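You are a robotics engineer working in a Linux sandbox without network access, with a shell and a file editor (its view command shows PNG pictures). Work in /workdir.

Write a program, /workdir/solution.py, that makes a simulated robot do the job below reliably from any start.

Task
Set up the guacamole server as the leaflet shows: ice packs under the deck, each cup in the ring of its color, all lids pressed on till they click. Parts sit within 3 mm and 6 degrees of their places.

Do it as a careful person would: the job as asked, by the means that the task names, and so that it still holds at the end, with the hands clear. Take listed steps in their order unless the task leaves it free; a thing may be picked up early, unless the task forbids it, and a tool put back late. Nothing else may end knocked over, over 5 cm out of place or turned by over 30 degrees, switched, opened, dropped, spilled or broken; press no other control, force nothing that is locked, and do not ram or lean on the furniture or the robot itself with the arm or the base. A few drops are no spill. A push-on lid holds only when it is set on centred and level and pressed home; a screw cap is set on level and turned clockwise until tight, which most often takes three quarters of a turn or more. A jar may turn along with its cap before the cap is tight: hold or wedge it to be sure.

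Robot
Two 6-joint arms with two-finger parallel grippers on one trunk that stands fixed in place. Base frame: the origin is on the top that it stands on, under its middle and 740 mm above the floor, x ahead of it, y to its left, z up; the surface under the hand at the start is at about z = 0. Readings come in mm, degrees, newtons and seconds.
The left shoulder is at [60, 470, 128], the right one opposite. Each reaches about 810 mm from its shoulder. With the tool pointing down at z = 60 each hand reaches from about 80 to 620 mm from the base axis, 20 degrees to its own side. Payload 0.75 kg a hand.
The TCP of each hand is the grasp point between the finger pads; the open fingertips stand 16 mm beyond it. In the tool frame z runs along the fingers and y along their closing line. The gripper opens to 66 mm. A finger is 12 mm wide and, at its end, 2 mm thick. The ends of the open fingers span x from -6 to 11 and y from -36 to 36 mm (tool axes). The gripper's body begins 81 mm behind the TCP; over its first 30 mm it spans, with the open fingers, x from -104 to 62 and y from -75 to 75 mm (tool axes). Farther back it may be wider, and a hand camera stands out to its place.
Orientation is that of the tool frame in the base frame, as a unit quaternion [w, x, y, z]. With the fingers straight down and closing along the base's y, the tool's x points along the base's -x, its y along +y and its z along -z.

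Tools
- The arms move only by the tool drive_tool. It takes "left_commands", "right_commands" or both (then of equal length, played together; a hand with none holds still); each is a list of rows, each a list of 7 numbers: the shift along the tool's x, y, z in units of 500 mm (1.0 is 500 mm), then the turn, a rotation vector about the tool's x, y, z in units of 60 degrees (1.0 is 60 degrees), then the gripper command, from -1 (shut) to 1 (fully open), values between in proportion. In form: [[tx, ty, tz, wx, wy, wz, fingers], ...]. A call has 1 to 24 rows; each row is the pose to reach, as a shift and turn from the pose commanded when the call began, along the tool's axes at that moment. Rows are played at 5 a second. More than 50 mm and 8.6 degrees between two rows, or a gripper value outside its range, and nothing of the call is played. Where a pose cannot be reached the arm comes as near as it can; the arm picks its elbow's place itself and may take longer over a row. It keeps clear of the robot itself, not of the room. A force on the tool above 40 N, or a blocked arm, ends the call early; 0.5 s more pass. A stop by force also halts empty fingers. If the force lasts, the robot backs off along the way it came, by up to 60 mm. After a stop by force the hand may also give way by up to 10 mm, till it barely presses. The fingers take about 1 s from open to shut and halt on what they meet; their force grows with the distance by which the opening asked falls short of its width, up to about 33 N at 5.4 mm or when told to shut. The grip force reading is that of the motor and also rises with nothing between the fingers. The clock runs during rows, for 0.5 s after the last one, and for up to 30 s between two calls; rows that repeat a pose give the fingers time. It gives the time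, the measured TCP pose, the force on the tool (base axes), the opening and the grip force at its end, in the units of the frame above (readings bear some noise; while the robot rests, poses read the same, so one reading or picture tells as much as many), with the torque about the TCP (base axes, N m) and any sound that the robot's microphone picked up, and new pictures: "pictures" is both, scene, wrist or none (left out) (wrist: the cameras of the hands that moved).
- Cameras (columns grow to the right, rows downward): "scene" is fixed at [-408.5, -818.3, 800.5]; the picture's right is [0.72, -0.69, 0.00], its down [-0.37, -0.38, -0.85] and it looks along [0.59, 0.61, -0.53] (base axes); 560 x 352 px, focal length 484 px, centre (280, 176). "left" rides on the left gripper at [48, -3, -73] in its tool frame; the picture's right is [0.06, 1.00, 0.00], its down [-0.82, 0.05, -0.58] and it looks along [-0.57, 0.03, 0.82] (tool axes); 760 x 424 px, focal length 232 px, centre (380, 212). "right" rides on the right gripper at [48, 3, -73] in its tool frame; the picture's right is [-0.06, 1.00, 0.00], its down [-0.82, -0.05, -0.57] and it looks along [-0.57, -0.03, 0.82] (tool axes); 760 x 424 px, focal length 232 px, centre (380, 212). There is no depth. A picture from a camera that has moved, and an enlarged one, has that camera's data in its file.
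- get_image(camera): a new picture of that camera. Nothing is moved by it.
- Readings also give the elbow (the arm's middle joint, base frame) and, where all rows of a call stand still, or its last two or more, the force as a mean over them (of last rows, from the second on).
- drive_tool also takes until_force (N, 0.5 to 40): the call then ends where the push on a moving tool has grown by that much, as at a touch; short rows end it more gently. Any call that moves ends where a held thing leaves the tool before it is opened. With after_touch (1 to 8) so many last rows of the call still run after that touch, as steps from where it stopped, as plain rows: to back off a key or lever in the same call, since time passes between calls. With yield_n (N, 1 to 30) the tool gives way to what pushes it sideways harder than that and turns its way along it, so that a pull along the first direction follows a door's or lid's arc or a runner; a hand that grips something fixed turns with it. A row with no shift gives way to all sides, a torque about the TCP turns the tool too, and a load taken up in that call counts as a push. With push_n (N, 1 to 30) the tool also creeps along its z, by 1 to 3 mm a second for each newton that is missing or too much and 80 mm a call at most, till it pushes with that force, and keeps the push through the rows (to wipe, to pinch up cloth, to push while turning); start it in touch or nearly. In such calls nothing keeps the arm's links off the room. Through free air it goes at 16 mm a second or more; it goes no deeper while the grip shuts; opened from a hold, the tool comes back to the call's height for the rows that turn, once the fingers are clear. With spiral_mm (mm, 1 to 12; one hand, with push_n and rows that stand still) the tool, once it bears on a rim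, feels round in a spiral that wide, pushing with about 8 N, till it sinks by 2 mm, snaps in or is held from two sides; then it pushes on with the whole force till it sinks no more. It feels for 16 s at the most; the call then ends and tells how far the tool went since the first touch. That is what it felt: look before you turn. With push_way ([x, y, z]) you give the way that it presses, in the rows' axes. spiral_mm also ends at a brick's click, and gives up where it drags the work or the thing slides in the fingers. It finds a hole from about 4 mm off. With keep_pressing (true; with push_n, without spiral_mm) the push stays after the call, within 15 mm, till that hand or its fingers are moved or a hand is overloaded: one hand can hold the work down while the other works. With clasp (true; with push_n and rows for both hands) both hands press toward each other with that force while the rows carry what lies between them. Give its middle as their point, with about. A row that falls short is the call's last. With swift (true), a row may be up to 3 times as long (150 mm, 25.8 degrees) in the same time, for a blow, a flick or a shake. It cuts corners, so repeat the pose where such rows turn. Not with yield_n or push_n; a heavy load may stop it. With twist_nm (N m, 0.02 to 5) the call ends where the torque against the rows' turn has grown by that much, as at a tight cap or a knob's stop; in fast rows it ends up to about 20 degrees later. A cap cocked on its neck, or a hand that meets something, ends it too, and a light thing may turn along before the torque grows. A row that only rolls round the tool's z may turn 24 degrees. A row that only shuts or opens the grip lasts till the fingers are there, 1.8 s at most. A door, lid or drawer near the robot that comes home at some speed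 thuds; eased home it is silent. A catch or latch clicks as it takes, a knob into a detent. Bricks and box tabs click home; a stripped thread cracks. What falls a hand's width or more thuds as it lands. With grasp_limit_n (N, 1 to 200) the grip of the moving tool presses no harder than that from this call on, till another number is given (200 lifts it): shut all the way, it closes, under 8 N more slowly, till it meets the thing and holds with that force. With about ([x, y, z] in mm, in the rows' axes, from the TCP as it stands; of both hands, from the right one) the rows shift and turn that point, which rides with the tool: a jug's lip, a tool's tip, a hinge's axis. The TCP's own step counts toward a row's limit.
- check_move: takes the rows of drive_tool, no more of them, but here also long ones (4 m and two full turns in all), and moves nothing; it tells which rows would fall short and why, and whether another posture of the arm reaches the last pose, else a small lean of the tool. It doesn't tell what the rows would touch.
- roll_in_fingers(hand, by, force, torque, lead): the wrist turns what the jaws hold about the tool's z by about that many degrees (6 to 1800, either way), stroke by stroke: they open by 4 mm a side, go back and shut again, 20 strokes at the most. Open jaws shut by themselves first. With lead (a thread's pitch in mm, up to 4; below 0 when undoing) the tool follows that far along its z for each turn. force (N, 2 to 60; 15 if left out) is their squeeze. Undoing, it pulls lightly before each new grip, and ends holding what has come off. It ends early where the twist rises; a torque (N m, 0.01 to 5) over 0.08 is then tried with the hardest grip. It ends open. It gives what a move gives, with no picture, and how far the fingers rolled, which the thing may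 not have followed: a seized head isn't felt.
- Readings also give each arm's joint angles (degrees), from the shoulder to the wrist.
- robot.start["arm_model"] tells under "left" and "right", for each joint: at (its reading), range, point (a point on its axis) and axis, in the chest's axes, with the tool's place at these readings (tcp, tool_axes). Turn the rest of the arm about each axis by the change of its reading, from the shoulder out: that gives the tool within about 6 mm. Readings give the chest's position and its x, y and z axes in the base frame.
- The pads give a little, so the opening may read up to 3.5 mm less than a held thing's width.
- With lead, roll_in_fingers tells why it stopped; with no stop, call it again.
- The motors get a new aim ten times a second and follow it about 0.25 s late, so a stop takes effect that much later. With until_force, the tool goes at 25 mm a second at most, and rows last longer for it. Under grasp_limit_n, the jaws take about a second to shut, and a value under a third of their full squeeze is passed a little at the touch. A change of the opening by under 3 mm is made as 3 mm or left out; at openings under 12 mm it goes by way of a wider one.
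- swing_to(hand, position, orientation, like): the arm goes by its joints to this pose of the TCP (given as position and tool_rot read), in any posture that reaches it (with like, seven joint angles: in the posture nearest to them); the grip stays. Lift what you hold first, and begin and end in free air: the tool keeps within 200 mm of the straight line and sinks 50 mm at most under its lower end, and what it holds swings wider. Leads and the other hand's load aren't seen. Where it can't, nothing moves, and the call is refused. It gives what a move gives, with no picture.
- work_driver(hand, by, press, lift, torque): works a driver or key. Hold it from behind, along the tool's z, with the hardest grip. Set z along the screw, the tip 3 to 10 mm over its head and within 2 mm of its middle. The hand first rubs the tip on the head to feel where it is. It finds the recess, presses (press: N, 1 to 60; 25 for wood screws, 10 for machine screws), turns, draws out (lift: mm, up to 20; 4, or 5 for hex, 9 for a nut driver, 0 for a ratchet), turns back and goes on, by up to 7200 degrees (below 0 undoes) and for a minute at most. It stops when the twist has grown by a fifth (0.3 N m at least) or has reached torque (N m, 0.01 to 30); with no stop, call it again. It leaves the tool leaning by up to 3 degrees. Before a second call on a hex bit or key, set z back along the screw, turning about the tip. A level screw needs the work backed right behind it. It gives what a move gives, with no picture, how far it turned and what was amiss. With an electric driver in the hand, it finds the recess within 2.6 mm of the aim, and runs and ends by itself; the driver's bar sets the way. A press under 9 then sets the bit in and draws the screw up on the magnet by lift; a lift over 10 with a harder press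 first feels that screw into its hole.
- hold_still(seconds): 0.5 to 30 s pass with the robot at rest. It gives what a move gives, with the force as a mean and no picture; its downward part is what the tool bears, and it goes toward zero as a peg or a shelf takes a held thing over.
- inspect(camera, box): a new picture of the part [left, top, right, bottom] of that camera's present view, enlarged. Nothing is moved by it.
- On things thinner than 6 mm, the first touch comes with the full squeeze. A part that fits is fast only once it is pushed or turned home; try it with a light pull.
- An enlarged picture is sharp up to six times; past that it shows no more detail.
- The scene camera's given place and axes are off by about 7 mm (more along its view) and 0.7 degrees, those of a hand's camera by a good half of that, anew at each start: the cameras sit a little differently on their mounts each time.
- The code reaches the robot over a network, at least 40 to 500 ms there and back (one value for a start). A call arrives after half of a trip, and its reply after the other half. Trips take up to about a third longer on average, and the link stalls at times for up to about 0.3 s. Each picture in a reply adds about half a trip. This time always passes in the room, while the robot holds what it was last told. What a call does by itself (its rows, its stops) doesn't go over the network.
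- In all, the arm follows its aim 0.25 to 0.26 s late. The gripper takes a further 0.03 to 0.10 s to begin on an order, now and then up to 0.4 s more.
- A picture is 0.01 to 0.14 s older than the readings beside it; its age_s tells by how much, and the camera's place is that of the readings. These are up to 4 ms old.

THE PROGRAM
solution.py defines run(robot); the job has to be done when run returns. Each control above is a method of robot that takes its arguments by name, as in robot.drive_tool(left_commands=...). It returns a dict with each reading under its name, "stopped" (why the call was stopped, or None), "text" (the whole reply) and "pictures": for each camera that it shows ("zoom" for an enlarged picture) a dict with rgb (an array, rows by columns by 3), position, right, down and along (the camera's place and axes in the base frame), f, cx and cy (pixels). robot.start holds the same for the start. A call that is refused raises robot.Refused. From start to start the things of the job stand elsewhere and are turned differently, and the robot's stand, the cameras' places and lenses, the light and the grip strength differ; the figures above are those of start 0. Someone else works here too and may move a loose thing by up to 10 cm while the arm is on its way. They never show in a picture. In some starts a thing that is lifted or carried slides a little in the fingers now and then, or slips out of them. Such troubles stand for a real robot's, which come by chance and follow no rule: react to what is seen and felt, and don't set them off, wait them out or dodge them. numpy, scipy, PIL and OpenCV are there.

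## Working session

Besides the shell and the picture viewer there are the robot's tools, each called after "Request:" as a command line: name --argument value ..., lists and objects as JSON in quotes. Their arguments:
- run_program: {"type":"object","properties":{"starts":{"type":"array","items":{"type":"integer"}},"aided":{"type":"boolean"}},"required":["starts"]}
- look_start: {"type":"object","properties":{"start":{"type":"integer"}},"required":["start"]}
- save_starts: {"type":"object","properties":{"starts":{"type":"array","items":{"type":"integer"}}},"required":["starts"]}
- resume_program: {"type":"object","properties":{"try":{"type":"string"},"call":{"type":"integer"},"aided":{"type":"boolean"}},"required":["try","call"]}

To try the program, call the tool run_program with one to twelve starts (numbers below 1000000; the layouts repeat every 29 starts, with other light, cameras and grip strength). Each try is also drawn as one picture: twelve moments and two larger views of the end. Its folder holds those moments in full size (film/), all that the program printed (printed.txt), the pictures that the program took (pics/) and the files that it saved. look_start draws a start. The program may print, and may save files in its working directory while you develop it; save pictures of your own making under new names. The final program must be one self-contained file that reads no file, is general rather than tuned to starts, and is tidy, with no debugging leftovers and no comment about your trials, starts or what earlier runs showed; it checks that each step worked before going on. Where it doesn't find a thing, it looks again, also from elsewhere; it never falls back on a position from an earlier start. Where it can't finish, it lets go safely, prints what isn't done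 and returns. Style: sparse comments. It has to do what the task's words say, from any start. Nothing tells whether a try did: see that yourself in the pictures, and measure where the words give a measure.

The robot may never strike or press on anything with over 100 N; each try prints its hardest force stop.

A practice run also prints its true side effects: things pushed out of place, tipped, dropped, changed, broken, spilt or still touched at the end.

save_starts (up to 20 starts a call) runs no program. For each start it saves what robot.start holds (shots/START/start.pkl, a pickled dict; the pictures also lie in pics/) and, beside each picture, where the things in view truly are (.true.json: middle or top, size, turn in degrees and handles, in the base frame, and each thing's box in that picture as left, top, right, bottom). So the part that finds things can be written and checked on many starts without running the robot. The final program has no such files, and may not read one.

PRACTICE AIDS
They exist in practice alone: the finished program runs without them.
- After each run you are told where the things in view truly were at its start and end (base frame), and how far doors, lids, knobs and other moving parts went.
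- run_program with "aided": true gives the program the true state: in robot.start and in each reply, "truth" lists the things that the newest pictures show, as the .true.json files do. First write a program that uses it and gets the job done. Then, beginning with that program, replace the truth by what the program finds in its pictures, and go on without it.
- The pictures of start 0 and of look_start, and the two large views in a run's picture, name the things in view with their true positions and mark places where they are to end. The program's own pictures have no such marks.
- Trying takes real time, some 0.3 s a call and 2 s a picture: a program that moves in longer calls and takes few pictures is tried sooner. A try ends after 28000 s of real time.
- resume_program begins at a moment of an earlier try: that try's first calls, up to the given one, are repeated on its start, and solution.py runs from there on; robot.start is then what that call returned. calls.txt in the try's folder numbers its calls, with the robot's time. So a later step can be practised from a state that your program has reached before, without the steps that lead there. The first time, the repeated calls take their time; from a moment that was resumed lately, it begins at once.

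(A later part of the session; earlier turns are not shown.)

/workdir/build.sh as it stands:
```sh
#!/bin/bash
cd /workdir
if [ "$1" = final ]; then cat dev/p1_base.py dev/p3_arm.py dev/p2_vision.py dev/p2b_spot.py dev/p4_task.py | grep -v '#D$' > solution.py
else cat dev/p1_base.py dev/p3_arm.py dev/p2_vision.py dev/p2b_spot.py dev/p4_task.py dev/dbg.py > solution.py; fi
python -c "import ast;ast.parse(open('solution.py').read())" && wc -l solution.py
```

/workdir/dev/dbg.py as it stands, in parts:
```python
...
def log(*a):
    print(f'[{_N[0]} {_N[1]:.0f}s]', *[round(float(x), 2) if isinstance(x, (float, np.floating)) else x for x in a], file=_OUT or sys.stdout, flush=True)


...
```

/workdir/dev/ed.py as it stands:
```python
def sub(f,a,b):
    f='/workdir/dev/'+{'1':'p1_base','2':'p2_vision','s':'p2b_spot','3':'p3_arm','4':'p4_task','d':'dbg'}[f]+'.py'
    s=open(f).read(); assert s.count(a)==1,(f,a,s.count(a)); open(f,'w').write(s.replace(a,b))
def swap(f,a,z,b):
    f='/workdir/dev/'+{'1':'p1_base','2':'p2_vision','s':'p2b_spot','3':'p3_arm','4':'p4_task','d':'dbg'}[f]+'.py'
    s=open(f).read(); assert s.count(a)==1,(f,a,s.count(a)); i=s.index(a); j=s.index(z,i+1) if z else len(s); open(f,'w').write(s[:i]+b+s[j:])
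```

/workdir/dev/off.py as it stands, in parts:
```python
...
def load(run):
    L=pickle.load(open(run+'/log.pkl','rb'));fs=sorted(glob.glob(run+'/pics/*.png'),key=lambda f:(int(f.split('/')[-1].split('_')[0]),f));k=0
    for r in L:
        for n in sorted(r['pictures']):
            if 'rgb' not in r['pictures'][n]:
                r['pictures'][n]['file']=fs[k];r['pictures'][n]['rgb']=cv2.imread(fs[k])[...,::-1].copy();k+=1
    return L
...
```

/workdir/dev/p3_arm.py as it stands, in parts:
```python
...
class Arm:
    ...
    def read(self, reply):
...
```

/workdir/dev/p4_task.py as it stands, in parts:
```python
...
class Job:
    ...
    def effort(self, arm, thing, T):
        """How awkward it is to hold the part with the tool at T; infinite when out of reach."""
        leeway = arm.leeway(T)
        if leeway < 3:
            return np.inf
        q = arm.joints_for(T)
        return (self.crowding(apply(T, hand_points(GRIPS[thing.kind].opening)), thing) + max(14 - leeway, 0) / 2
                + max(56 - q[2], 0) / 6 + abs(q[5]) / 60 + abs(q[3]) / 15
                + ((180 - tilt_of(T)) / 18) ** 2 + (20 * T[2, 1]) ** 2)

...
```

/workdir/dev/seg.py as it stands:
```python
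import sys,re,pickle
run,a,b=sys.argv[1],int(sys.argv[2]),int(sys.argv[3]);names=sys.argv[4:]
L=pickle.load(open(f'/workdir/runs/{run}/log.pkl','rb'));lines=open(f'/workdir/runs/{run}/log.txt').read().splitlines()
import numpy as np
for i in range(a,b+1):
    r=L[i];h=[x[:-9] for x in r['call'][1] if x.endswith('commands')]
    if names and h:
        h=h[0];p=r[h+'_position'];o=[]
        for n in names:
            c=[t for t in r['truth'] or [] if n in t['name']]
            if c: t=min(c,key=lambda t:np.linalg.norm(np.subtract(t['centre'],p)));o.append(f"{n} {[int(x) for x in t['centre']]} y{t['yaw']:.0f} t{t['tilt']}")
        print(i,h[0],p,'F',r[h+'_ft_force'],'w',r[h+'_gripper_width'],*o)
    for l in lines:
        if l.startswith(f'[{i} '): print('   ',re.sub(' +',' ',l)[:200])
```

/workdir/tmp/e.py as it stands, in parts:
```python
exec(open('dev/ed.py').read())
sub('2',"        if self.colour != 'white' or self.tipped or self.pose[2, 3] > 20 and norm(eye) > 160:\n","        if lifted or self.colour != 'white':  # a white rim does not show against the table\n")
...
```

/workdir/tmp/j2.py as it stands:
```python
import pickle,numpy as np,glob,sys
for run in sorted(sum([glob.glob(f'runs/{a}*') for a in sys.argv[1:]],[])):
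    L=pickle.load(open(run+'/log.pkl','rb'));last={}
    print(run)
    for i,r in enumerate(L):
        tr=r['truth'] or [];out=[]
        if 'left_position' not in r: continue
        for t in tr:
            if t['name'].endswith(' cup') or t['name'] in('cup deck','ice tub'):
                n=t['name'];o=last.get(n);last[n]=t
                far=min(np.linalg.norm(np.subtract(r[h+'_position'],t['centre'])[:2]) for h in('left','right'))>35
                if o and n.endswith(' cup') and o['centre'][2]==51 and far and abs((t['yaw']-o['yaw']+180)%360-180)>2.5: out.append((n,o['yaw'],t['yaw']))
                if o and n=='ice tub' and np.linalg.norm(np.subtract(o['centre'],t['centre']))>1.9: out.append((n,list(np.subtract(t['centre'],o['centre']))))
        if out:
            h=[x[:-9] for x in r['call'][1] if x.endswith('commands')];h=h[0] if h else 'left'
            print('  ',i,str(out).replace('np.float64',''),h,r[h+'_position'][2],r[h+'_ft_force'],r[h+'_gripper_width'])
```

```bash
cd /workdir; python dev/sum.py 040 q | cut -c1-200; python tmp/j2.py 040 | grep -v "^runs"; grep "ODD" runs/040*/log.txt | sed 's/  */ /g;s/runs.040_//;s/.log.txt//' | cut -c1-150; cat > tmp/t13.py <<'E'
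import pickle,glob,sys,re,numpy as np
for run in sorted(glob.glob(f'runs/{sys.argv[1]}*')):
    L=pickle.load(open(run+'/log.pkl','rb'));lines=open(run+'/log.txt').read().splitlines();o=[];cur=None
    for l in lines:
        m=re.match(r'\[(\d+) \d+s\]\s+press (\d+) \[([^\]]*)\] \[([^\]]*)\]',l)
        if m:
            i=int(m[1]);w=np.array(m[3].split(),float);F=np.array(m[4].split(),float)
            if m[2]=='7': cur=dict(z0=-w[2],tilt=0,lat=0,off=0);o.append(cur)
            cur['tilt']=max([cur['tilt']]+[t['tilt'] for t in L[i]['truth'] or [] if 'cup' in t['name']]);cur['F']=F[2];cur['lat']=max(cur['lat'],np.hypot(*F[:2]));cur['off']=max(cur['off'],np.hypot(*w[:2]));cur['n']=int(m[2])-3
    print(run[5:],' | '.join(f"z{c['z0']:.1f} off{c['off']:.1f} t{c['tilt']} n{c['n']} F{c['F']:.0f}/{c['lat']:.0f}" for c in o))
E
python tmp/t13.py 040
```

```text
== 040_start17 Trying again: the fingers missed the pack
The server is set up. | packs [(1, 1, 0, 0), (0, 1, 0, 0)] snaps 5 downs [2, 1, 5, 5] relays 0 maxF 25 [444 812s] cpu 68.29
  MOVED 80 200 ice pack 79 [405.0, 311.0, 10.0] -> [474.0, 307.0, 10.0] 0
== 040_start18 Trying again: the fingers missed the purple cup
The server is set up. | packs [(-1, -1, 0, 0), (0, 1, 0, 0)] snaps 5 downs [3, 1, 5, 5] relays 0 maxF 29 [463 856s] cpu 68.89
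  MOVED 144 312 purple cup 143 [530.0, -313.0, 23.0] -> [535.0, -320.0, 23.0] 0
  MOVED 145 314 purple cup 144 [535.0, -320.0, 23.0] -> [567.0, -362.0, 23.0] 0
== 040_start21 The server is set up. | packs [(0, 0, 0, 0), (0, 0, 0, 0)] snaps 5 downs [2, 1, 5, 5] relays 0 maxF 24 [425 777s] cpu 65.67
== 040_start23 The server is set up. | packs [(1, 0, 0, 0), (0, 1, 0, 0)] snaps 6 downs [2, 1, 5, 5] relays 5 maxF 25 [521 1123s] cpu 100.23
== 040_start24 The server is set up. | packs [(-1, 0, 0, 0), (0, 0, 0, 0)] snaps 5 downs [2, 1, 5, 5] relays 1 maxF 26 [453 797s] cpu 72.4
start18:[70 176s] rub [-0.14 -0.68 -3.5 ] [ 8.6 -22.8 3. ] ODD
start18:[86 198s] rub [ 0.08 0.65 -4.85] [ 8.5 -21.3 4.6] ODD
start23:[508 1099s] early snap ODD
040_start17 z2.4 off1.6 t2 n19 F20/10 | z1.9 off0.6 t0 n10 F19/11 | z1.7 off0.8 t0 n10 F15/4 | z1.8 off0.4 t0 n16 F24/6 | z1.4 off0.7 t0 n10 F16/2
040_start18 z1.9 off0.6 t0 n7 F14/5 | z2.7 off2.1 t1 n16 F24/16 | z2.2 off0.9 t1 n19 F17/13 | z2.1 off0.5 t0 n10 F13/6 | z2.4 off1.1 t0 n7 F12/3
040_start21 z4.2 off0.6 t0 n10 F16/14 | z3.5 off0.6 t0 n10 F12/4 | z1.7 off1.5 t0 n7 F9/8 | z1.6 off0.5 t0 n16 F23/8 | z1.8 off0.4 t0 n13 F18/7
040_start23 z1.5 off0.8 t0 n7 F12/0 | z2.2 off0.3 t0 n7 F13/2 | z2.4 off2.5 t1 n16 F19/7 | z2.1 off0.8 t0 n10 F18/3
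040_start24 z1.8 off0.5 t0 n16 F23/7 | z2.1 off0.2 t0 n10 F16/6 | z3.9 off1.2 t0 n10 F16/17 | z2.4 off1.4 t0 n10 F12/15 | z4.1 off1.0 t1 n13 F12/8
```

```bash
cd /workdir; grep -n "heard" runs/040_start23/log.txt; python dev/seg.py 040_start23 503 510 lid | cut -c1-130; python dev/seg.py 040_start18 64 92 pack tub | grep -v "miss\|route" | cut -c1-140
```

```text
315:[337 762s]   TEXT heard: snap
348:[369 819s]   TEXT heard: snap
384:[404 883s]   TEXT heard: snap
437:[459 996s]   TEXT heard: snap
484:[505 1093s]   TEXT heard: snap
503 l [304.9, 196.1, 105.9] F [-0.3, -0.4, 3.7] w 14.3 lid [303, 193, 91] y146 t1
    [503 1090s] miss 12 [ 0.55 0.31 -1.45 0.2 -0.15 -0.06] [-0.3 -0.4 3.7]
504 l [305.6, 195.8, 93.4] F [0.9, -0.9, 5.6] w 14.3 lid [304, 193, 79] y146 t0
505 l [305.9, 195.9, 92.2] F [2.2, -3.5, 7.5] w 14.3 lid [304, 193, 78] y146 t0
    [505 1093s] TEXT heard: snap
    [505 1093s] down lid [ 0.5 -0.6 -0.2 -0.3 -0. 0.1] F [ 2.2 -3.5 7.5]
    [505 1093s] rub [-0.53 0.71 0.25] [ 2.2 -3.5 7.5] 
506 l [305.7, 196.1, 93.9] F [-0.9, 1.0, -4.6] w 14.3 lid [304, 193, 79] y146 t0
507 l [306.0, 196.3, 94.2] F [-1.1, 1.8, -1.4] w 24.3 lid [303, 193, 78] y146 t0
508 l [305.5, 195.2, 118.3] F [1.6, -1.3, -5.4] w 24.3 lid [303, 193, 78] y146 t0
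    [508 1099s] early snap ODD
    [508 1099s] route left 0.0 [306.68 191.49 197.85] [307.4 190.63 159.4 ] 
509 l [304.6, 197.0, 195.7] F [0.8, -1.3, -4.8] w 66.0 lid [303, 193, 78] y146 t0
510 l [304.7, 196.9, 196.0] F [2.2, -1.4, -4.1] w 66.0 lid [303, 193, 78] y146 t0
    [510 1102s] locate deck 0.95 [ 0. -0.2 -0.1 -0. 0. -0. ] err [-0.4 1.1 -1. ] tilt 0 0.2
    [510 1102s] sits red closed cup 0.9 [-0. -0.5 1.6 -0.2 -0.2 0. ] err [-0. 1.5 1.3] tilt 0 0.4
    [510 1102s] SITS red closed cup 0.9 0.54 1.82 
    [510 1102s] route left 2.62 [163.15 202.88 197.53] [234.91 197.19 197.69] 
64 l [308.3, -65.4, 65.0] F [0.6, -0.1, 2.8] w 51.3 pack [304, -72, 50] y90 t2 tub [307, -20, 25] y-90 t0
    [64 167s] in hand pack 0.98 [ 0.3 0.1 -0.3 -0.7 -0.1 0.1] err [0.6 0.3 0.4] tilt 2 1.2
    [64 167s] locate tub 0.71 [ 2.7 -0.7 -0.2 -0.1 -0. -0.2] err [ 2.9 0.1 -0.2] tilt 0 0.1
65 l [311.7, -66.1, 52.4] F [0.6, -2.4, 2.9] w 51.3 pack [307, -73, 38] y90 t2 tub [307, -20, 25] y-90 t0
66 l [312.5, -67.5, 44.2] F [-8.2, 19.6, -1.9] w 51.3 pack [308, -75, 30] y90 t2 tub [307, -20, 25] y-90 t0
67 l [313.1, -69.5, 39.5] F [-8.6, 20.2, -2.7] w 51.3 pack [309, -76, 25] y90 t2 tub [307, -20, 25] y-90 t0
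68 l [314.2, -71.7, 36.2] F [-7.3, 18.9, 3.9] w 51.3 pack [310, -79, 22] y90 t2 tub [307, -20, 25] y-90 t0
69 l [314.2, -71.7, 36.3] F [-5.8, 15.9, 10.0] w 51.3 pack [310, -79, 22] y90 t2 tub [307, -20, 25] y-90 t0
    [69 175s] down pack [ 0.8 -2.6 5.9 -1.2 -0.5 -0.1] F [-5.8 15.9 10. ]
    [69 175s] rub [-1.01 3.06 -5.94] [-5.8 15.9 10. ] 
70 l [313.3, -68.2, 33.9] F [8.6, -22.8, 3.0] w 51.3 pack [309, -75, 20] y90 t3 tub [307, -20, 25] y-90 t0
    [70 176s] rub [-0.14 -0.68 -3.5 ] [ 8.6 -22.8 3. ] ODD
71 l [313.2, -68.1, 34.0] F [3.3, -7.9, 6.7] w 51.3 pack [309, -75, 20] y90 t3 tub [307, -20, 25] y-90 t0
    [71 177s] rub [-0.06 -0.67 -3.65] [ 3.3 -7.9 6.7] 
72 l [313.1, -68.1, 33.9] F [-6.1, 18.4, 2.4] w 51.3 pack [309, -75, 20] y90 t3 tub [307, -20, 25] y-90 t0
    [72 178s] rub [ 0.02 -0.83 -3.47] [-6.1 18.4 2.4] 
73 l [313.1, -68.3, 33.9] F [-8.0, 18.1, 2.1] w 51.3 pack [309, -75, 20] y90 t3 tub [307, -20, 25] y-90 t0
    [73 179s] rub [ 0.01 -0.66 -3.45] [-8. 18.1 2.1] 
74 l [313.3, -68.7, 33.9] F [-7.2, 19.9, 2.4] w 51.3 pack [309, -76, 20] y90 t3 tub [307, -20, 25] y-90 t0
    [74 181s] rub [-0.17 -0.24 -3.45] [-7.2 19.9 2.4] 
75 l [313.3, -69.7, 33.9] F [-8.3, 21.4, 3.6] w 51.3 pack [309, -76, 20] y90 t3 tub [307, -20, 25] y-90 t0
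    [75 182s] rub [-0.15 0.7 -3.41] [-8.3 21.4 3.6] 
76 l [313.2, -68.5, 33.9] F [9.8, -24.0, 1.8] w 51.3 pack [309, -75, 20] y90 t3 tub [307, -20, 25] y-90 t0
    [76 183s] rub [-0.01 -0.41 -3.47] [ 9.8 -24. 1.8] 
77 l [312.9, -68.5, 34.0] F [-6.8, 19.3, 4.2] w 51.3 pack [308, -75, 20] y90 t3 tub [307, -20, 25] y-90 t0
78 l [312.0, -64.6, 42.1] F [2.5, -5.3, -7.2] w 51.3 pack [307, -71, 28] y90 t2 tub [307, -20, 25] y-90 t0
79 l [311.2, -64.6, 60.7] F [2.6, -5.0, -4.9] w 51.3 pack [306, -72, 47] y90 t3 tub [307, -20, 25] y-90 t0
80 l [311.1, -64.4, 61.1] F [0.3, -1.7, -5.1] w 51.3 pack [306, -71, 47] y90 t3 tub [307, -20, 25] y-90 t0
    [80 188s] in hand pack 0.9 [-0.7 0.1 -0. -0.6 -1.9 0.1] err [ 1.7 0.3 -0.3] tilt 3 2.3
    [80 188s] locate tub 0.67 [-0.9 0.3 -0.1 -0. -0. 0.2] err [ 2. 0.5 -0.4] tilt 0 0.1
81 l [312.4, -68.2, 55.4] F [-1.0, 3.5, 0.8] w 51.3 pack [308, -76, 42] y90 t3 tub [307, -20, 25] y-90 t0
82 l [312.5, -68.6, 46.4] F [-1.9, 3.7, 0.6] w 51.3 pack [308, -76, 33] y90 t3 tub [307, -20, 25] y-90 t0
83 l [311.9, -67.3, 39.6] F [-5.9, 10.6, -0.3] w 51.3 pack [307, -74, 25] y90 t2 tub [307, -20, 25] y-90 t0
84 l [312.7, -69.2, 35.2] F [-7.3, 19.2, 2.5] w 51.3 pack [308, -76, 21] y90 t2 tub [307, -20, 25] y-90 t0
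85 l [312.7, -69.2, 35.1] F [4.4, -9.9, 13.0] w 51.3 pack [308, -77, 21] y90 t3 tub [307, -20, 25] y-90 t0
    [85 196s] down pack [ 0. -0.5 5. -1. -0.2 0. ] F [ 4.4 -9.9 13. ]
    [85 196s] rub [-0.12 0.92 -5.04] [ 4.4 -9.9 13. ] 
86 l [312.4, -68.9, 34.9] F [8.5, -21.3, 4.6] w 51.3 pack [308, -76, 21] y90 t3 tub [307, -20, 25] y-90 t0
    [86 198s] rub [ 0.08 0.65 -4.85] [ 8.5 -21.3 4.6] ODD
87 l [312.2, -66.9, 32.4] F [6.5, -13.0, 1.0] w 51.3 pack [307, -74, 18] y90 t2 tub [307, -20, 25] y-90 t0
    [87 199s] rub [ 0.32 -1.53 -2.3 ] [ 6.5 -13. 1. ] 
88 l [310.6, -65.8, 32.5] F [3.4, -9.0, -4.2] w 51.3 pack [306, -73, 19] y90 t2 tub [307, -19, 25] y-90 t0
89 l [310.6, -65.9, 32.8] F [-2.9, 6.4, -0.6] w 61.4 pack [306, -73, 16] y90 t0 tub [307, -19, 25] y-90 t0
90 l [310.3, -63.2, 52.3] F [7.4, -18.6, -1.5] w 61.4 pack [306, -73, 16] y90 t0 tub [307, -19, 25] y-90 t0
    [90 204s] 
91 l [286.1, 475.6, 255.4] F [-4.0, 0.1, -6.0] w 61.4 pack [471, 213, 10] y178 t0 tub [307, -19, 25] y-90 t0
92 r [308.7, -80.2, 136.0] F [-7.1, -10.3, -2.5] w 66.0 pack [306, -73, 16] y90 t0 tub [307, -19, 25] y-90 t0
```

```bash
cd /workdir; grep "plan pack" runs/0{29,40}*/log.txt | sed 's/  */ /g;s/runs.//;s/.log.txt//' | cut -c1-120 | awk '$8>8 || $9>8'; python - <<'E'
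import pickle,glob,re
for run in sorted(glob.glob('runs/029*')+glob.glob('runs/040*')+glob.glob('runs/025*')):
    L=pickle.load(open(run+'/log.pkl','rb'));o=[]
    for l in open(run+'/log.txt'):
        m=re.match(r'\[(\d+) \d+s\]\s+down (.*?) \[([^\]]*)\]',l)
        if m:
            r=L[int(m[1])];h=[a[:-9] for a in r['call'][1] if a.endswith('commands')][0];e=r[h+'_joint angles'][3]
            if e<46: o.append(f"{m[2]} {e:.0f} {m[3].split()[:3]}")
    print(run[5:],*o)
E
```

```text
029_start14:[91 214s] plan pack [464.27 131.05] direct 16.21 best 16.21 left 10.0 False
029_start14:[116 266s] plan pack [497.28 309.66] direct 6.49 best 6.49 left 10.0 False
029_start16:[51 132s] plan pack [450.01 83.23] direct 7.31 best 7.31 left 0.0 False
029_start16:[75 173s] plan pack [410.85 243.02] direct 7.07 best 7.07 left 0.0 False
029_start19:[51 142s] plan pack [481.58 95.61] direct 9.18 best 9.18 left 10.0 False
029_start19:[75 191s] plan pack [465.67 495.65] direct 6.63 best 6.63 left 10.0 False
029_start20:[51 143s] plan pack [429.28 50.36] direct 7.24 best 7.24 left 10.0 False
029_start20:[73 193s] plan pack [241.23 55.36] direct 9.3 best 9.3 left 10.0 False
029_start20:[97 236s] plan pack [459.09 263.87] direct 6.99 best 6.99 left 10.0 False
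029_start35:[51 146s] plan pack [448.47 144.34] direct 13.01 best 13.01 left 10.0 False
029_start35:[76 205s] plan pack [514.6 311.03] direct 6.33 best 6.33 left 10.0 False
029_start36:[91 244s] plan pack [476.74 37.89] direct 17.98 best 17.98 left 10.0 False
029_start36:[133 355s] plan pack [413.34 261.8 ] direct 5.89 best 5.89 left 10.0 False
040_start17:[51 140s] plan pack [450.59 39.96] direct 7.95 best 7.95 left 10.0 False
040_start17:[76 192s] plan pack [393.6 311.96] direct 5.77 best 5.77 left 10.0 False
040_start17:[95 228s] plan pack [470.4 307.9] direct 5.82 best 5.82 left 10.0 False
040_start18:[51 140s] plan pack [470.05 30.7 ] direct 18.28 best 18.28 left 10.0 False
040_start18:[93 213s] plan pack [478.77 209.02] direct 6.57 best 6.57 left 10.0 False
040_start21:[51 138s] plan pack [444.98 130.41] direct 8.07 best 8.07 left 10.0 False
040_start21:[74 180s] plan pack [407.95 330.16] direct 4.53 best 4.53 left 10.0 False
040_start23:[52 155s] plan pack [443.23 295.93] direct 5.7 best 5.7 left 10.0 False
040_start23:[75 203s] plan pack [517.5 478.88] direct 7.18 best 7.18 left 10.0 False
040_start24:[51 133s] plan pack [477.44 221.13] direct 12.74 best 12.74 left 10.0 False
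040_start24:[75 179s] plan pack [518.33 405.88] direct 7.55 best 7.55 left 10.0 False
025_start10
025_start11 yellow cup 43 ['0.9', '0.7', '2.1']
025_start13
025_start35 pack 35 ['0.3', '-2.4', '4.7'] pack 36 ['1.2', '-2.2', '4.8'] pack 35 ['0.5', '-2.6', '4.6']
025_start36 pack 37 ['0.8', '-2.3', '5.9'] pack 38 ['0.8', '-3.5', '6.4'] pack 38 ['0.8', '-1.9', '6.1'] pack 40 ['0.3', '-3.3', '6.2'] lid 36 ['0.4', '0.9', '1.4']
025_start38 lid 45 ['-0.3', '0.4', '1.7'] lid 46 ['-0.4', '0.3', '0.7']
029_start14 pack 30 ['0.1', '0.', '-0.4'] lid 38 ['-0.2', '0.8', '1.6']
029_start16
029_start19
029_start20 lid 41 ['-0.', '0.3', '1.3']
029_start35 pack 37 ['-0.3', '-0.4', '-0.6']
029_start36 pack 38 ['0.3', '-2.8', '5.8'] lid 37 ['0.2', '-0.4', '1.4']
040_start17
040_start18 pack 34 ['0.8', '-2.6', '5.9'] pack 35 ['0.', '-0.5', '5.'] red cup 43 ['0.9', '0.4', '0.4']
040_start21
040_start23
040_start24
```

```bash
cd /workdir; python - <<'E'
exec(open('dev/ed.py').read())
sub('4',"+ max(56 - q[2], 0) / 6 + abs(q[5])","+ max(56 - q[2], 0) / 6 + max(44 - q[2], 0) * 1.5 + abs(q[5])")
E
./build.sh
```

```text
1521 solution.py
```

Request:
run_program --starts '[47,54,55,56,57]' --aided true

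```text
start 47: the program ran to its end; ended at 871 s after 427 calls; force stops 0; side effects: none; picture: runs/041_start47/film.png
truly, at the start (base frame, mm): ice tub middle [307.0, -20.0, 25.0], turned -90.0 degrees; ice pack middle [471.0, 213.0, 10.0], turned 178.0 degrees; ice pack middle [463.0, 35.0, 10.0], turned 31.0 degrees; cup deck middle [270.0, 277.0, 18.0], turned -74.0 degrees; green cup middle [330.0, -190.0, 23.0], turned 7.0 degrees; red cup middle [339.0, -393.0, 23.0], turned -127.0 degrees; purple cup middle [531.0, -313.0, 23.0], turned 33.0 degrees; yellow cup middle [469.0, -182.0, 23.0], turned -40.0 degrees; white cup middle [400.0, -275.0, 23.0], turned -80.0 degrees; cup lid middle [133.0, -101.0, 11.0], turned 157.0 degrees; cup lid middle [284.0, -293.0, 11.0], turned -96.0 degrees; cup lid middle [165.0, -220.0, 11.0], turned 68.0 degrees; cup lid middle [458.0, -412.0, 11.0], turned -109.0 degrees; cup lid middle [481.0, -93.0, 11.0], turned -90.0 degrees; tall glass middle [427.0, -498.0, 45.0], turned -90.0 degrees; pit collar middle [342.0, -493.0, 12.0], turned -90.0 degrees
truly, at the end (base frame, mm): ice tub middle [307.0, -22.0, 25.0], turned -90.0 degrees; cup deck middle [308.0, -21.0, 61.0], turned -90.0 degrees; green cup middle [354.0, -21.0, 51.0], turned 7.0 degrees; red cup middle [354.0, 51.0, 51.0], turned 38.0 degrees; purple cup middle [353.0, -94.0, 51.0], turned 77.0 degrees; yellow cup middle [274.0, 51.0, 51.0], turned -6.0 degrees; white cup middle [274.0, -94.0, 51.0], turned -48.0 degrees; cup lid middle [274.0, 51.0, 78.0], turned 172.0 degrees; cup lid middle [274.0, -94.0, 78.0], turned -82.0 degrees; cup lid middle [354.0, -21.0, 78.0], turned 52.0 degrees; cup lid middle [353.0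, -94.0, 78.0], turned -79.0 degrees; cup lid middle [354.0, 51.0, 78.0], turned -89.0 degrees; pit collar middle [254.0, -493.0, 12.0], turned -90.0 degrees; pit collar middle [342.0, -493.0, 12.0], turned -90.0 degrees; tall glass middle [342.0, -580.0, 45.0], turned -90.0 degrees; tall glass middle [427.0, -498.0, 45.0], turned -90.0 degrees
The server is set up.

start 54: the program ran to its end; ended at 780 s after 443 calls; force stops 0; side effects: none; picture: runs/041_start54/film.png
truly, at the start (base frame, mm): ice tub middle [309.0, -13.0, 25.0], turned -93.0 degrees; ice pack middle [389.0, 186.0, 10.0], turned 132.0 degrees; ice pack middle [126.0, 56.0, 10.0], turned 153.0 degrees; cup deck middle [174.0, 261.0, 18.0], turned -174.0 degrees; green cup middle [337.0, -218.0, 23.0], turned -87.0 degrees; red cup middle [556.0, -349.0, 23.0], turned -136.0 degrees; purple cup middle [447.0, -292.0, 23.0], turned -90.0 degrees; yellow cup middle [468.0, -192.0, 23.0], turned -15.0 degrees; white cup middle [65.0, -271.0, 23.0], turned -117.0 degrees; cup lid middle [115.0, -102.0, 11.0], turned 73.0 degrees; cup lid middle [196.0, -281.0, 11.0], turned -78.0 degrees; cup lid middle [300.0, -319.0, 11.0], turned -122.0 degrees; cup lid middle [404.0, -385.0, 11.0], turned -76.0 degrees; cup lid middle [459.0, -44.0, 11.0], turned -156.0 degrees; guacamole server leaflet middle [624.0, 35.0, 133.0], turned -89.0 degrees; pit collar middle [254.0, -493.0, 12.0], turned -90.0 degrees
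truly, at the end (base frame, mm): ice tub middle [309.0, -13.0, 25.0], turned -93.0 degrees; cup deck middle [309.0, -12.0, 61.0], turned -93.0 degrees; green cup middle [355.0, -15.0, 51.0], turned -75.0 degrees; red cup middle [359.0, 57.0, 51.0], turned -123.0 degrees; purple cup middle [351.0, -87.0, 51.0], turned -79.0 degrees; yellow cup middle [279.0, 61.0, 51.0], turned 25.0 degrees; white cup middle [273.0, -83.0, 51.0], turned -150.0 degrees; cup lid middle [359.0, 57.0, 78.0], turned 101.0 degrees; cup lid middle [273.0, -83.0, 78.0], turned -79.0 degrees; cup lid middle [355.0, -15.0, 78.0], turned -97.0 degrees; cup lid middle [351.0, -87.0, 78.0], turned -33.0 degrees; cup lid middle [279.0, 61.0, 78.0], turned -142.0 degrees; tall glass middle [342.0, -580.0, 45.0], turned -90.0 degrees; pit collar middle [254.0, -493.0, 12.0], turned -90.0 degrees; pit collar middle [342.0, -493.0, 12.0], turned -90.0 degrees; tall glass middle [427.0, -498.0, 45.0], turned -90.0 degrees
Trying again: the right hand was stopped: stopped in row 6 (right hand): the held thing left the tool; the commanded pose is now the measured one
The server is set up.

start 55: the program ran to its end; ended at 303 s after 125 calls; force stops 0; side effects: none; picture: runs/041_start55/film.png
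truly, at the start (base frame, mm): ice tub middle [318.0, -50.0, 25.0], turned -92.0 degrees; ice pack middle [514.0, 312.0, 10.0], turned -49.0 degrees; ice pack middle [480.0, 74.0, 10.0], turned -9.0 degrees; cup deck middle [237.0, 236.0, 18.0], turned -78.0 degrees; green cup middle [356.0, -380.0, 23.0], turned -154.0 degrees; red cup middle [472.0, -165.0, 23.0], turned -142.0 degrees; purple cup middle [471.0, -70.0, 23.0], turned 37.0 degrees; yellow cup middle [500.0, -425.0, 23.0], turned -75.0 degrees; white cup middle [358.0, -250.0, 23.0], turned -66.0 degrees; cup lid middle [92.0, -105.0, 11.0], turned -117.0 degrees; cup lid middle [204.0, -289.0, 11.0], turned -90.0 degrees; cup lid middle [248.0, -407.0, 11.0], turned -106.0 degrees; cup lid middle [561.0, -301.0, 11.0], turned -109.0 degrees; cup lid middle [129.0, 19.0, 11.0], turned 73.0 degrees; guacamole server leaflet middle [636.0, -17.0, 133.0], turned -89.0 degrees; tall glass middle [427.0, -498.0, 45.0], turned -90.0 degrees
truly, at the end (base frame, mm): ice tub middle [318.0, -50.0, 25.0], turned -92.0 degrees; ice pack middle [514.0, 312.0, 10.0], turned -49.0 degrees; ice pack middle [480.0, 74.0, 10.0], turned -9.0 degrees; cup deck middle [237.0, 236.0, 18.0], turned -78.0 degrees; green cup middle [356.0, -380.0, 23.0], turned -154.0 degrees; red cup middle [472.0, -165.0, 23.0], turned -142.0 degrees; purple cup middle [471.0, -70.0, 23.0], turned 37.0 degrees; yellow cup middle [500.0, -425.0, 23.0], turned -75.0 degrees; white cup middle [358.0, -250.0, 23.0], turned -66.0 degrees; cup lid middle [92.0, -105.0, 11.0], turned -117.0 degrees; cup lid middle [204.0, -289.0, 11.0], turned -90.0 degrees; cup lid middle [248.0, -407.0, 11.0], turned -106.0 degrees; cup lid middle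 [561.0, -301.0, 11.0], turned -109.0 degrees; cup lid middle [129.0, 19.0, 11.0], turned 73.0 degrees; pit collar middle [342.0, -493.0, 12.0], turned -90.0 degrees; pit collar middle [254.0, -493.0, 12.0], turned -90.0 degrees
Not done: finding the parts, ice packs, deck, cups, lids, last check (not found: a lid).

start 56: the program ran to its end; ended at 837 s after 412 calls; force stops 0; side effects: none; picture: runs/041_start56/film.png
truly, at the start (base frame, mm): ice tub middle [188.0, 16.0, 25.0], turned -5.0 degrees; ice pack middle [356.0, 287.0, 10.0], turned 63.0 degrees; ice pack middle [398.0, 57.0, 10.0], turned 28.0 degrees; cup deck middle [121.0, 253.0, 18.0], turned -152.0 degrees; green cup middle [257.0, -130.0, 23.0], turned -101.0 degrees; red cup middle [335.0, -442.0, 23.0], turned 117.0 degrees; purple cup middle [450.0, -344.0, 23.0], turned 66.0 degrees; yellow cup middle [425.0, -232.0, 23.0], turned -123.0 degrees; white cup middle [325.0, -254.0, 23.0], turned -48.0 degrees; cup lid middle [103.0, -125.0, 11.0], turned -3.0 degrees; cup lid middle [174.0, -294.0, 11.0], turned -107.0 degrees; cup lid middle [559.0, -440.0, 11.0], turned 146.0 degrees; cup lid middle [402.0, -82.0, 11.0], turned 26.0 degrees; tall glass middle [377.0, -548.0, 45.0], turned -90.0 degrees; pit collar middle [292.0, -543.0, 12.0], turned -90.0 degrees; tall glass middle [377.0, -630.0, 45.0], turned -90.0 degrees
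truly, at the end (base frame, mm): ice tub middle [218.0, 21.0, 25.0], turned -5.0 degrees; ice pack middle [356.0, 287.0, 10.0], turned 63.0 degrees; ice pack middle [364.0, 133.0, 10.0], turned 29.0 degrees; cup deck middle [121.0, 253.0, 18.0], turned -152.0 degrees; green cup middle [257.0, -130.0, 23.0], turned -101.0 degrees; red cup middle [335.0, -442.0, 23.0], turned 117.0 degrees; purple cup middle [450.0, -344.0, 23.0], turned 66.0 degrees; yellow cup middle [425.0, -232.0, 23.0], turned -123.0 degrees; white cup middle [325.0, -254.0, 23.0], turned -48.0 degrees; cup lid middle [103.0, -125.0, 11.0], turned -3.0 degrees; cup lid middle [174.0, -294.0, 11.0], turned -107.0 degrees; cup lid middle [559.0, -440.0, 11.0], turned 146.0 degrees; cup lid middle [402.0, -82.0, 11.0], turned 26.0 degrees; tall glass middle [377.0, -548.0, 45.0], turned -90.0 degrees; pit collar middle [292.0, -543.0, 12.0], turned -90.0 degrees; tall glass middle [292.0, -630.0, 45.0], turned -90.0 degrees
Trying again: the pack does not go into its place
Trying again: the pack does not go into its place
Trying again: the fingers met something above the pack
Trying again: the fingers met something above the pack
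Trying again: the fingers met something above the pack
Trying again: the fingers met something above the pack
Not done: ice packs, deck, cups, lids, last check (the pack could not be put in its place).

start 57: the program ran to its end; ended at 947 s after 450 calls; force stops 0; side effects: none; picture: runs/041_start57/film.png
truly, at the start (base frame, mm): ice tub middle [257.0, -70.0, 25.0], turned -90.0 degrees; ice pack middle [486.0, 206.0, 10.0], turned 8.0 degrees; ice pack middle [418.0, 14.0, 10.0], turned 6.0 degrees; cup deck middle [184.0, 265.0, 18.0], turned 48.0 degrees; green cup middle [110.0, -165.0, 23.0], turned 112.0 degrees; red cup middle [54.0, -310.0, 23.0], turned 78.0 degrees; purple cup middle [336.0, -323.0, 23.0], turned -69.0 degrees; yellow cup middle [402.0, -212.0, 23.0], turned -66.0 degrees; white cup middle [223.0, -327.0, 23.0], turned -82.0 degrees; cup lid middle [512.0, -413.0, 11.0], turned 122.0 degrees; cup lid middle [213.0, -240.0, 11.0], turned -82.0 degrees; cup lid middle [266.0, -458.0, 11.0], turned 89.0 degrees; cup lid middle [396.0, -447.0, 11.0], turned 47.0 degrees; cup lid middle [416.0, -115.0, 11.0], turned 87.0 degrees; tall glass middle [377.0, -548.0, 45.0], turned -90.0 degrees; pit collar middle [292.0, -543.0, 12.0], turned -90.0 degrees
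truly, at the end (base frame, mm): ice tub middle [257.0, -70.0, 25.0], turned -90.0 degrees; ice pack middle [258.0, -16.0, 16.0], turned -90.0 degrees; ice pack middle [258.0, -125.0, 16.0], turned 90.0 degrees; cup deck middle [256.0, -71.0, 61.0], turned -90.0 degrees; green cup middle [302.0, -71.0, 51.0], turned 100.0 degrees; red cup middle [303.0, 2.0, 51.0], turned 48.0 degrees; purple cup middle [303.0, -143.0, 51.0], turned -55.0 degrees; yellow cup middle [223.0, 0.0, 51.0], turned -37.0 degrees; white cup middle [222.0, -143.0, 51.0], turned -82.0 degrees; cup lid middle [303.0, -143.0, 78.0], turned -88.0 degrees; cup lid middle [303.0, 2.0, 78.0], turned -83.0 degrees; cup lid middle [222.0, -143.0, 78.0], turned 73.0 degrees; cup lid middle [302.0, -71.0, 78.0], turned 75.0 degrees; cup lid middle [223.0, 0.0, 78.0], turned 116.0 degrees; tall glass middle [377.0, -548.0, 45.0], turned -90.0 degrees; pit collar middle [292.0, -543.0, 12.0], turned -90.0 degrees
Trying again: the right hand was stopped: stopped in row 8 (right hand): the held thing left the tool; the commanded pose is now the measured one
The server is set up.
```

```bash
cd /workdir; cat > dev/rep.sh <<'E'
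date; python dev/sum.py $1 q | cut -c1-200; python tmp/j2.py $1 | grep -B1 -v "^runs"; grep "ODD" runs/$1*/log.txt | sed 's/  */ /g;s/runs.0.._//;s/.log.txt//' | cut -c1-150; python tmp/t13.py $1
E
bash dev/rep.sh 041
```

```text
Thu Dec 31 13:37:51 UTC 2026
== 041_start47 The server is set up. | packs [(-2, 0, 0, 0), (0, -1, 0, 0)] snaps 5 downs [2, 1, 5, 5] relays 0 maxF 26 [427 871s] cpu 57.68
  MOVED 285 619 cup lid 284 [481.0, -93.0, 11.0] -> [478.0, -67.0, 11.0] 0
  MOVED 286 620 cup lid 285 [478.0, -67.0, 11.0] -> [470.0, -6.0, 11.0] 0
== 041_start54 Trying again: the right hand was stopped: stopped in row 6 (right hand): the held thing left the tool; the commanded pose is now the measured one
The  | packs [(0, 1, 0, 0), (1, 1, 0, 0)] snaps 5 downs [2, 1, 5, 5] relays 0 maxF 22 [443 780s] cpu 57.77
== 041_start55 Not done: finding the parts, ice packs, deck, cups, lids, last check (not found: a lid). | packs [] snaps 0 downs [0, 0, 0, 0] relays 0 maxF 22 [125 303s] cpu 54.63
== 041_start56 Trying again: the pack does not go into its place
Trying again: the pack does not go into its place
Trying again: the fingers met something above the  | packs [(-37, 0, 37, 2)] snaps 0 downs [10, 0, 0, 0] relays 0 maxF 21 [412 837s] cpu 75.02
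  MOVED 133 354 ice tub 132 [188.0, 16.0, 25.0] -> [219.0, 21.0, 25.0] 0
== 041_start57 Trying again: the right hand was stopped: stopped in row 8 (right hand): the held thing left the tool; the commanded pose is now the measured one
The  | packs [(0, 1, 0, 0), (-1, 1, 0, 0)] snaps 5 downs [2, 1, 5, 5] relays 0 maxF 27 [450 946s] cpu 58.87
  MOVED 207 482 white cup 206 [223.0, -327.0, 23.0] -> [222.0, -343.0, 23.0] 0
runs/041_start47
   74 [('ice tub', [(0.0), (-2.0), (0.0)])] left 33.0 [-0.9, 3.3, -0.3] 60.8
--
runs/041_start56
   133 [('ice tub', [(31.0), (5.0), (0.0)])] left 82.4 [2.0, -2.2, 5.0] 66.0
start47:[70 186s] rub [-0.39 -0.2 -5.02] [ 7. -21.2 2.2] ODD
start54:[52 138s] route right 34.47 [111.7 38.63 77.4 ] [ 240.68 -154.96 167.7 ] ODD
start55:[42 84s] ODD missing ['a deck', 'a lid']
start55:[82 194s] ODD missing ['a lid']
start55:[122 288s] ODD missing ['a lid']
start56:[42 92s] ODD missing ['a lid', 'red cup']
start56:[82 211s] ODD missing ['a lid']
start56:[151 384s] rub [ 0.19 0.68 -5.49] [ 0.2 -6.2 16.9] ODD
start56:[167 406s] rub [-0.14 0.93 -5.47] [ 3.6 -10.9 12.4] ODD
start56:[183 428s] rub [-0.52 1.34 -5.52] [ 3.8 -14. 5.9] ODD
start56:[199 450s] rub [-0.34 0.12 -5.41] [-0.1 -0.7 13.7] ODD
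start56:[215 471s] rub [-0.54 1.2 -5.44] [ 4.9 -13. 7. ] ODD
start56:[257 551s] rub [-0.68 2.5 -5.45] [ 4.6 -12.5 4.7] ODD
start56:[273 574s] rub [-0.74 1.08 -5.68] [ 1.9 -2.9 9. ] ODD
start56:[289 597s] rub [-0.78 0.99 -5.53] [-0.4 0.2 12.7] ODD
start56:[305 619s] rub [-0.5 0.39 -5.59] [-2.7 5.9 10.9] ODD
start56:[321 642s] rub [-0.32 0.96 -5.62] [-0.9 4.6 11. ] ODD
041_start47 z2.0 off0.6 t0 n7 F14/3 | z3.0 off1.1 t0 n10 F11/16 | z2.8 off1.6 t0 n13 F19/10 | z1.7 off0.6 t0 n10 F15/3 | z1.5 off0.6 t0 n7 F14/9
041_start54 z2.4 off0.7 t0 n13 F14/15 | z2.2 off0.3 t0 n7 F16/7 | z1.4 off1.1 t1 n13 F13/13 | z1.1 off0.2 t0 n10 F12/5 | z2.3 off0.3 t0 n7 F13/2
041_start55 
041_start56 
041_start57 z2.0 off0.8 t1 n13 F18/9 | z1.9 off0.9 t0 n13 F18/16 | z2.2 off0.7 t1 n19 F26/4 | z2.2 off0.8 t0 n13 F18/7 | z2.5 off0.7 t0 n7 F8/5
```

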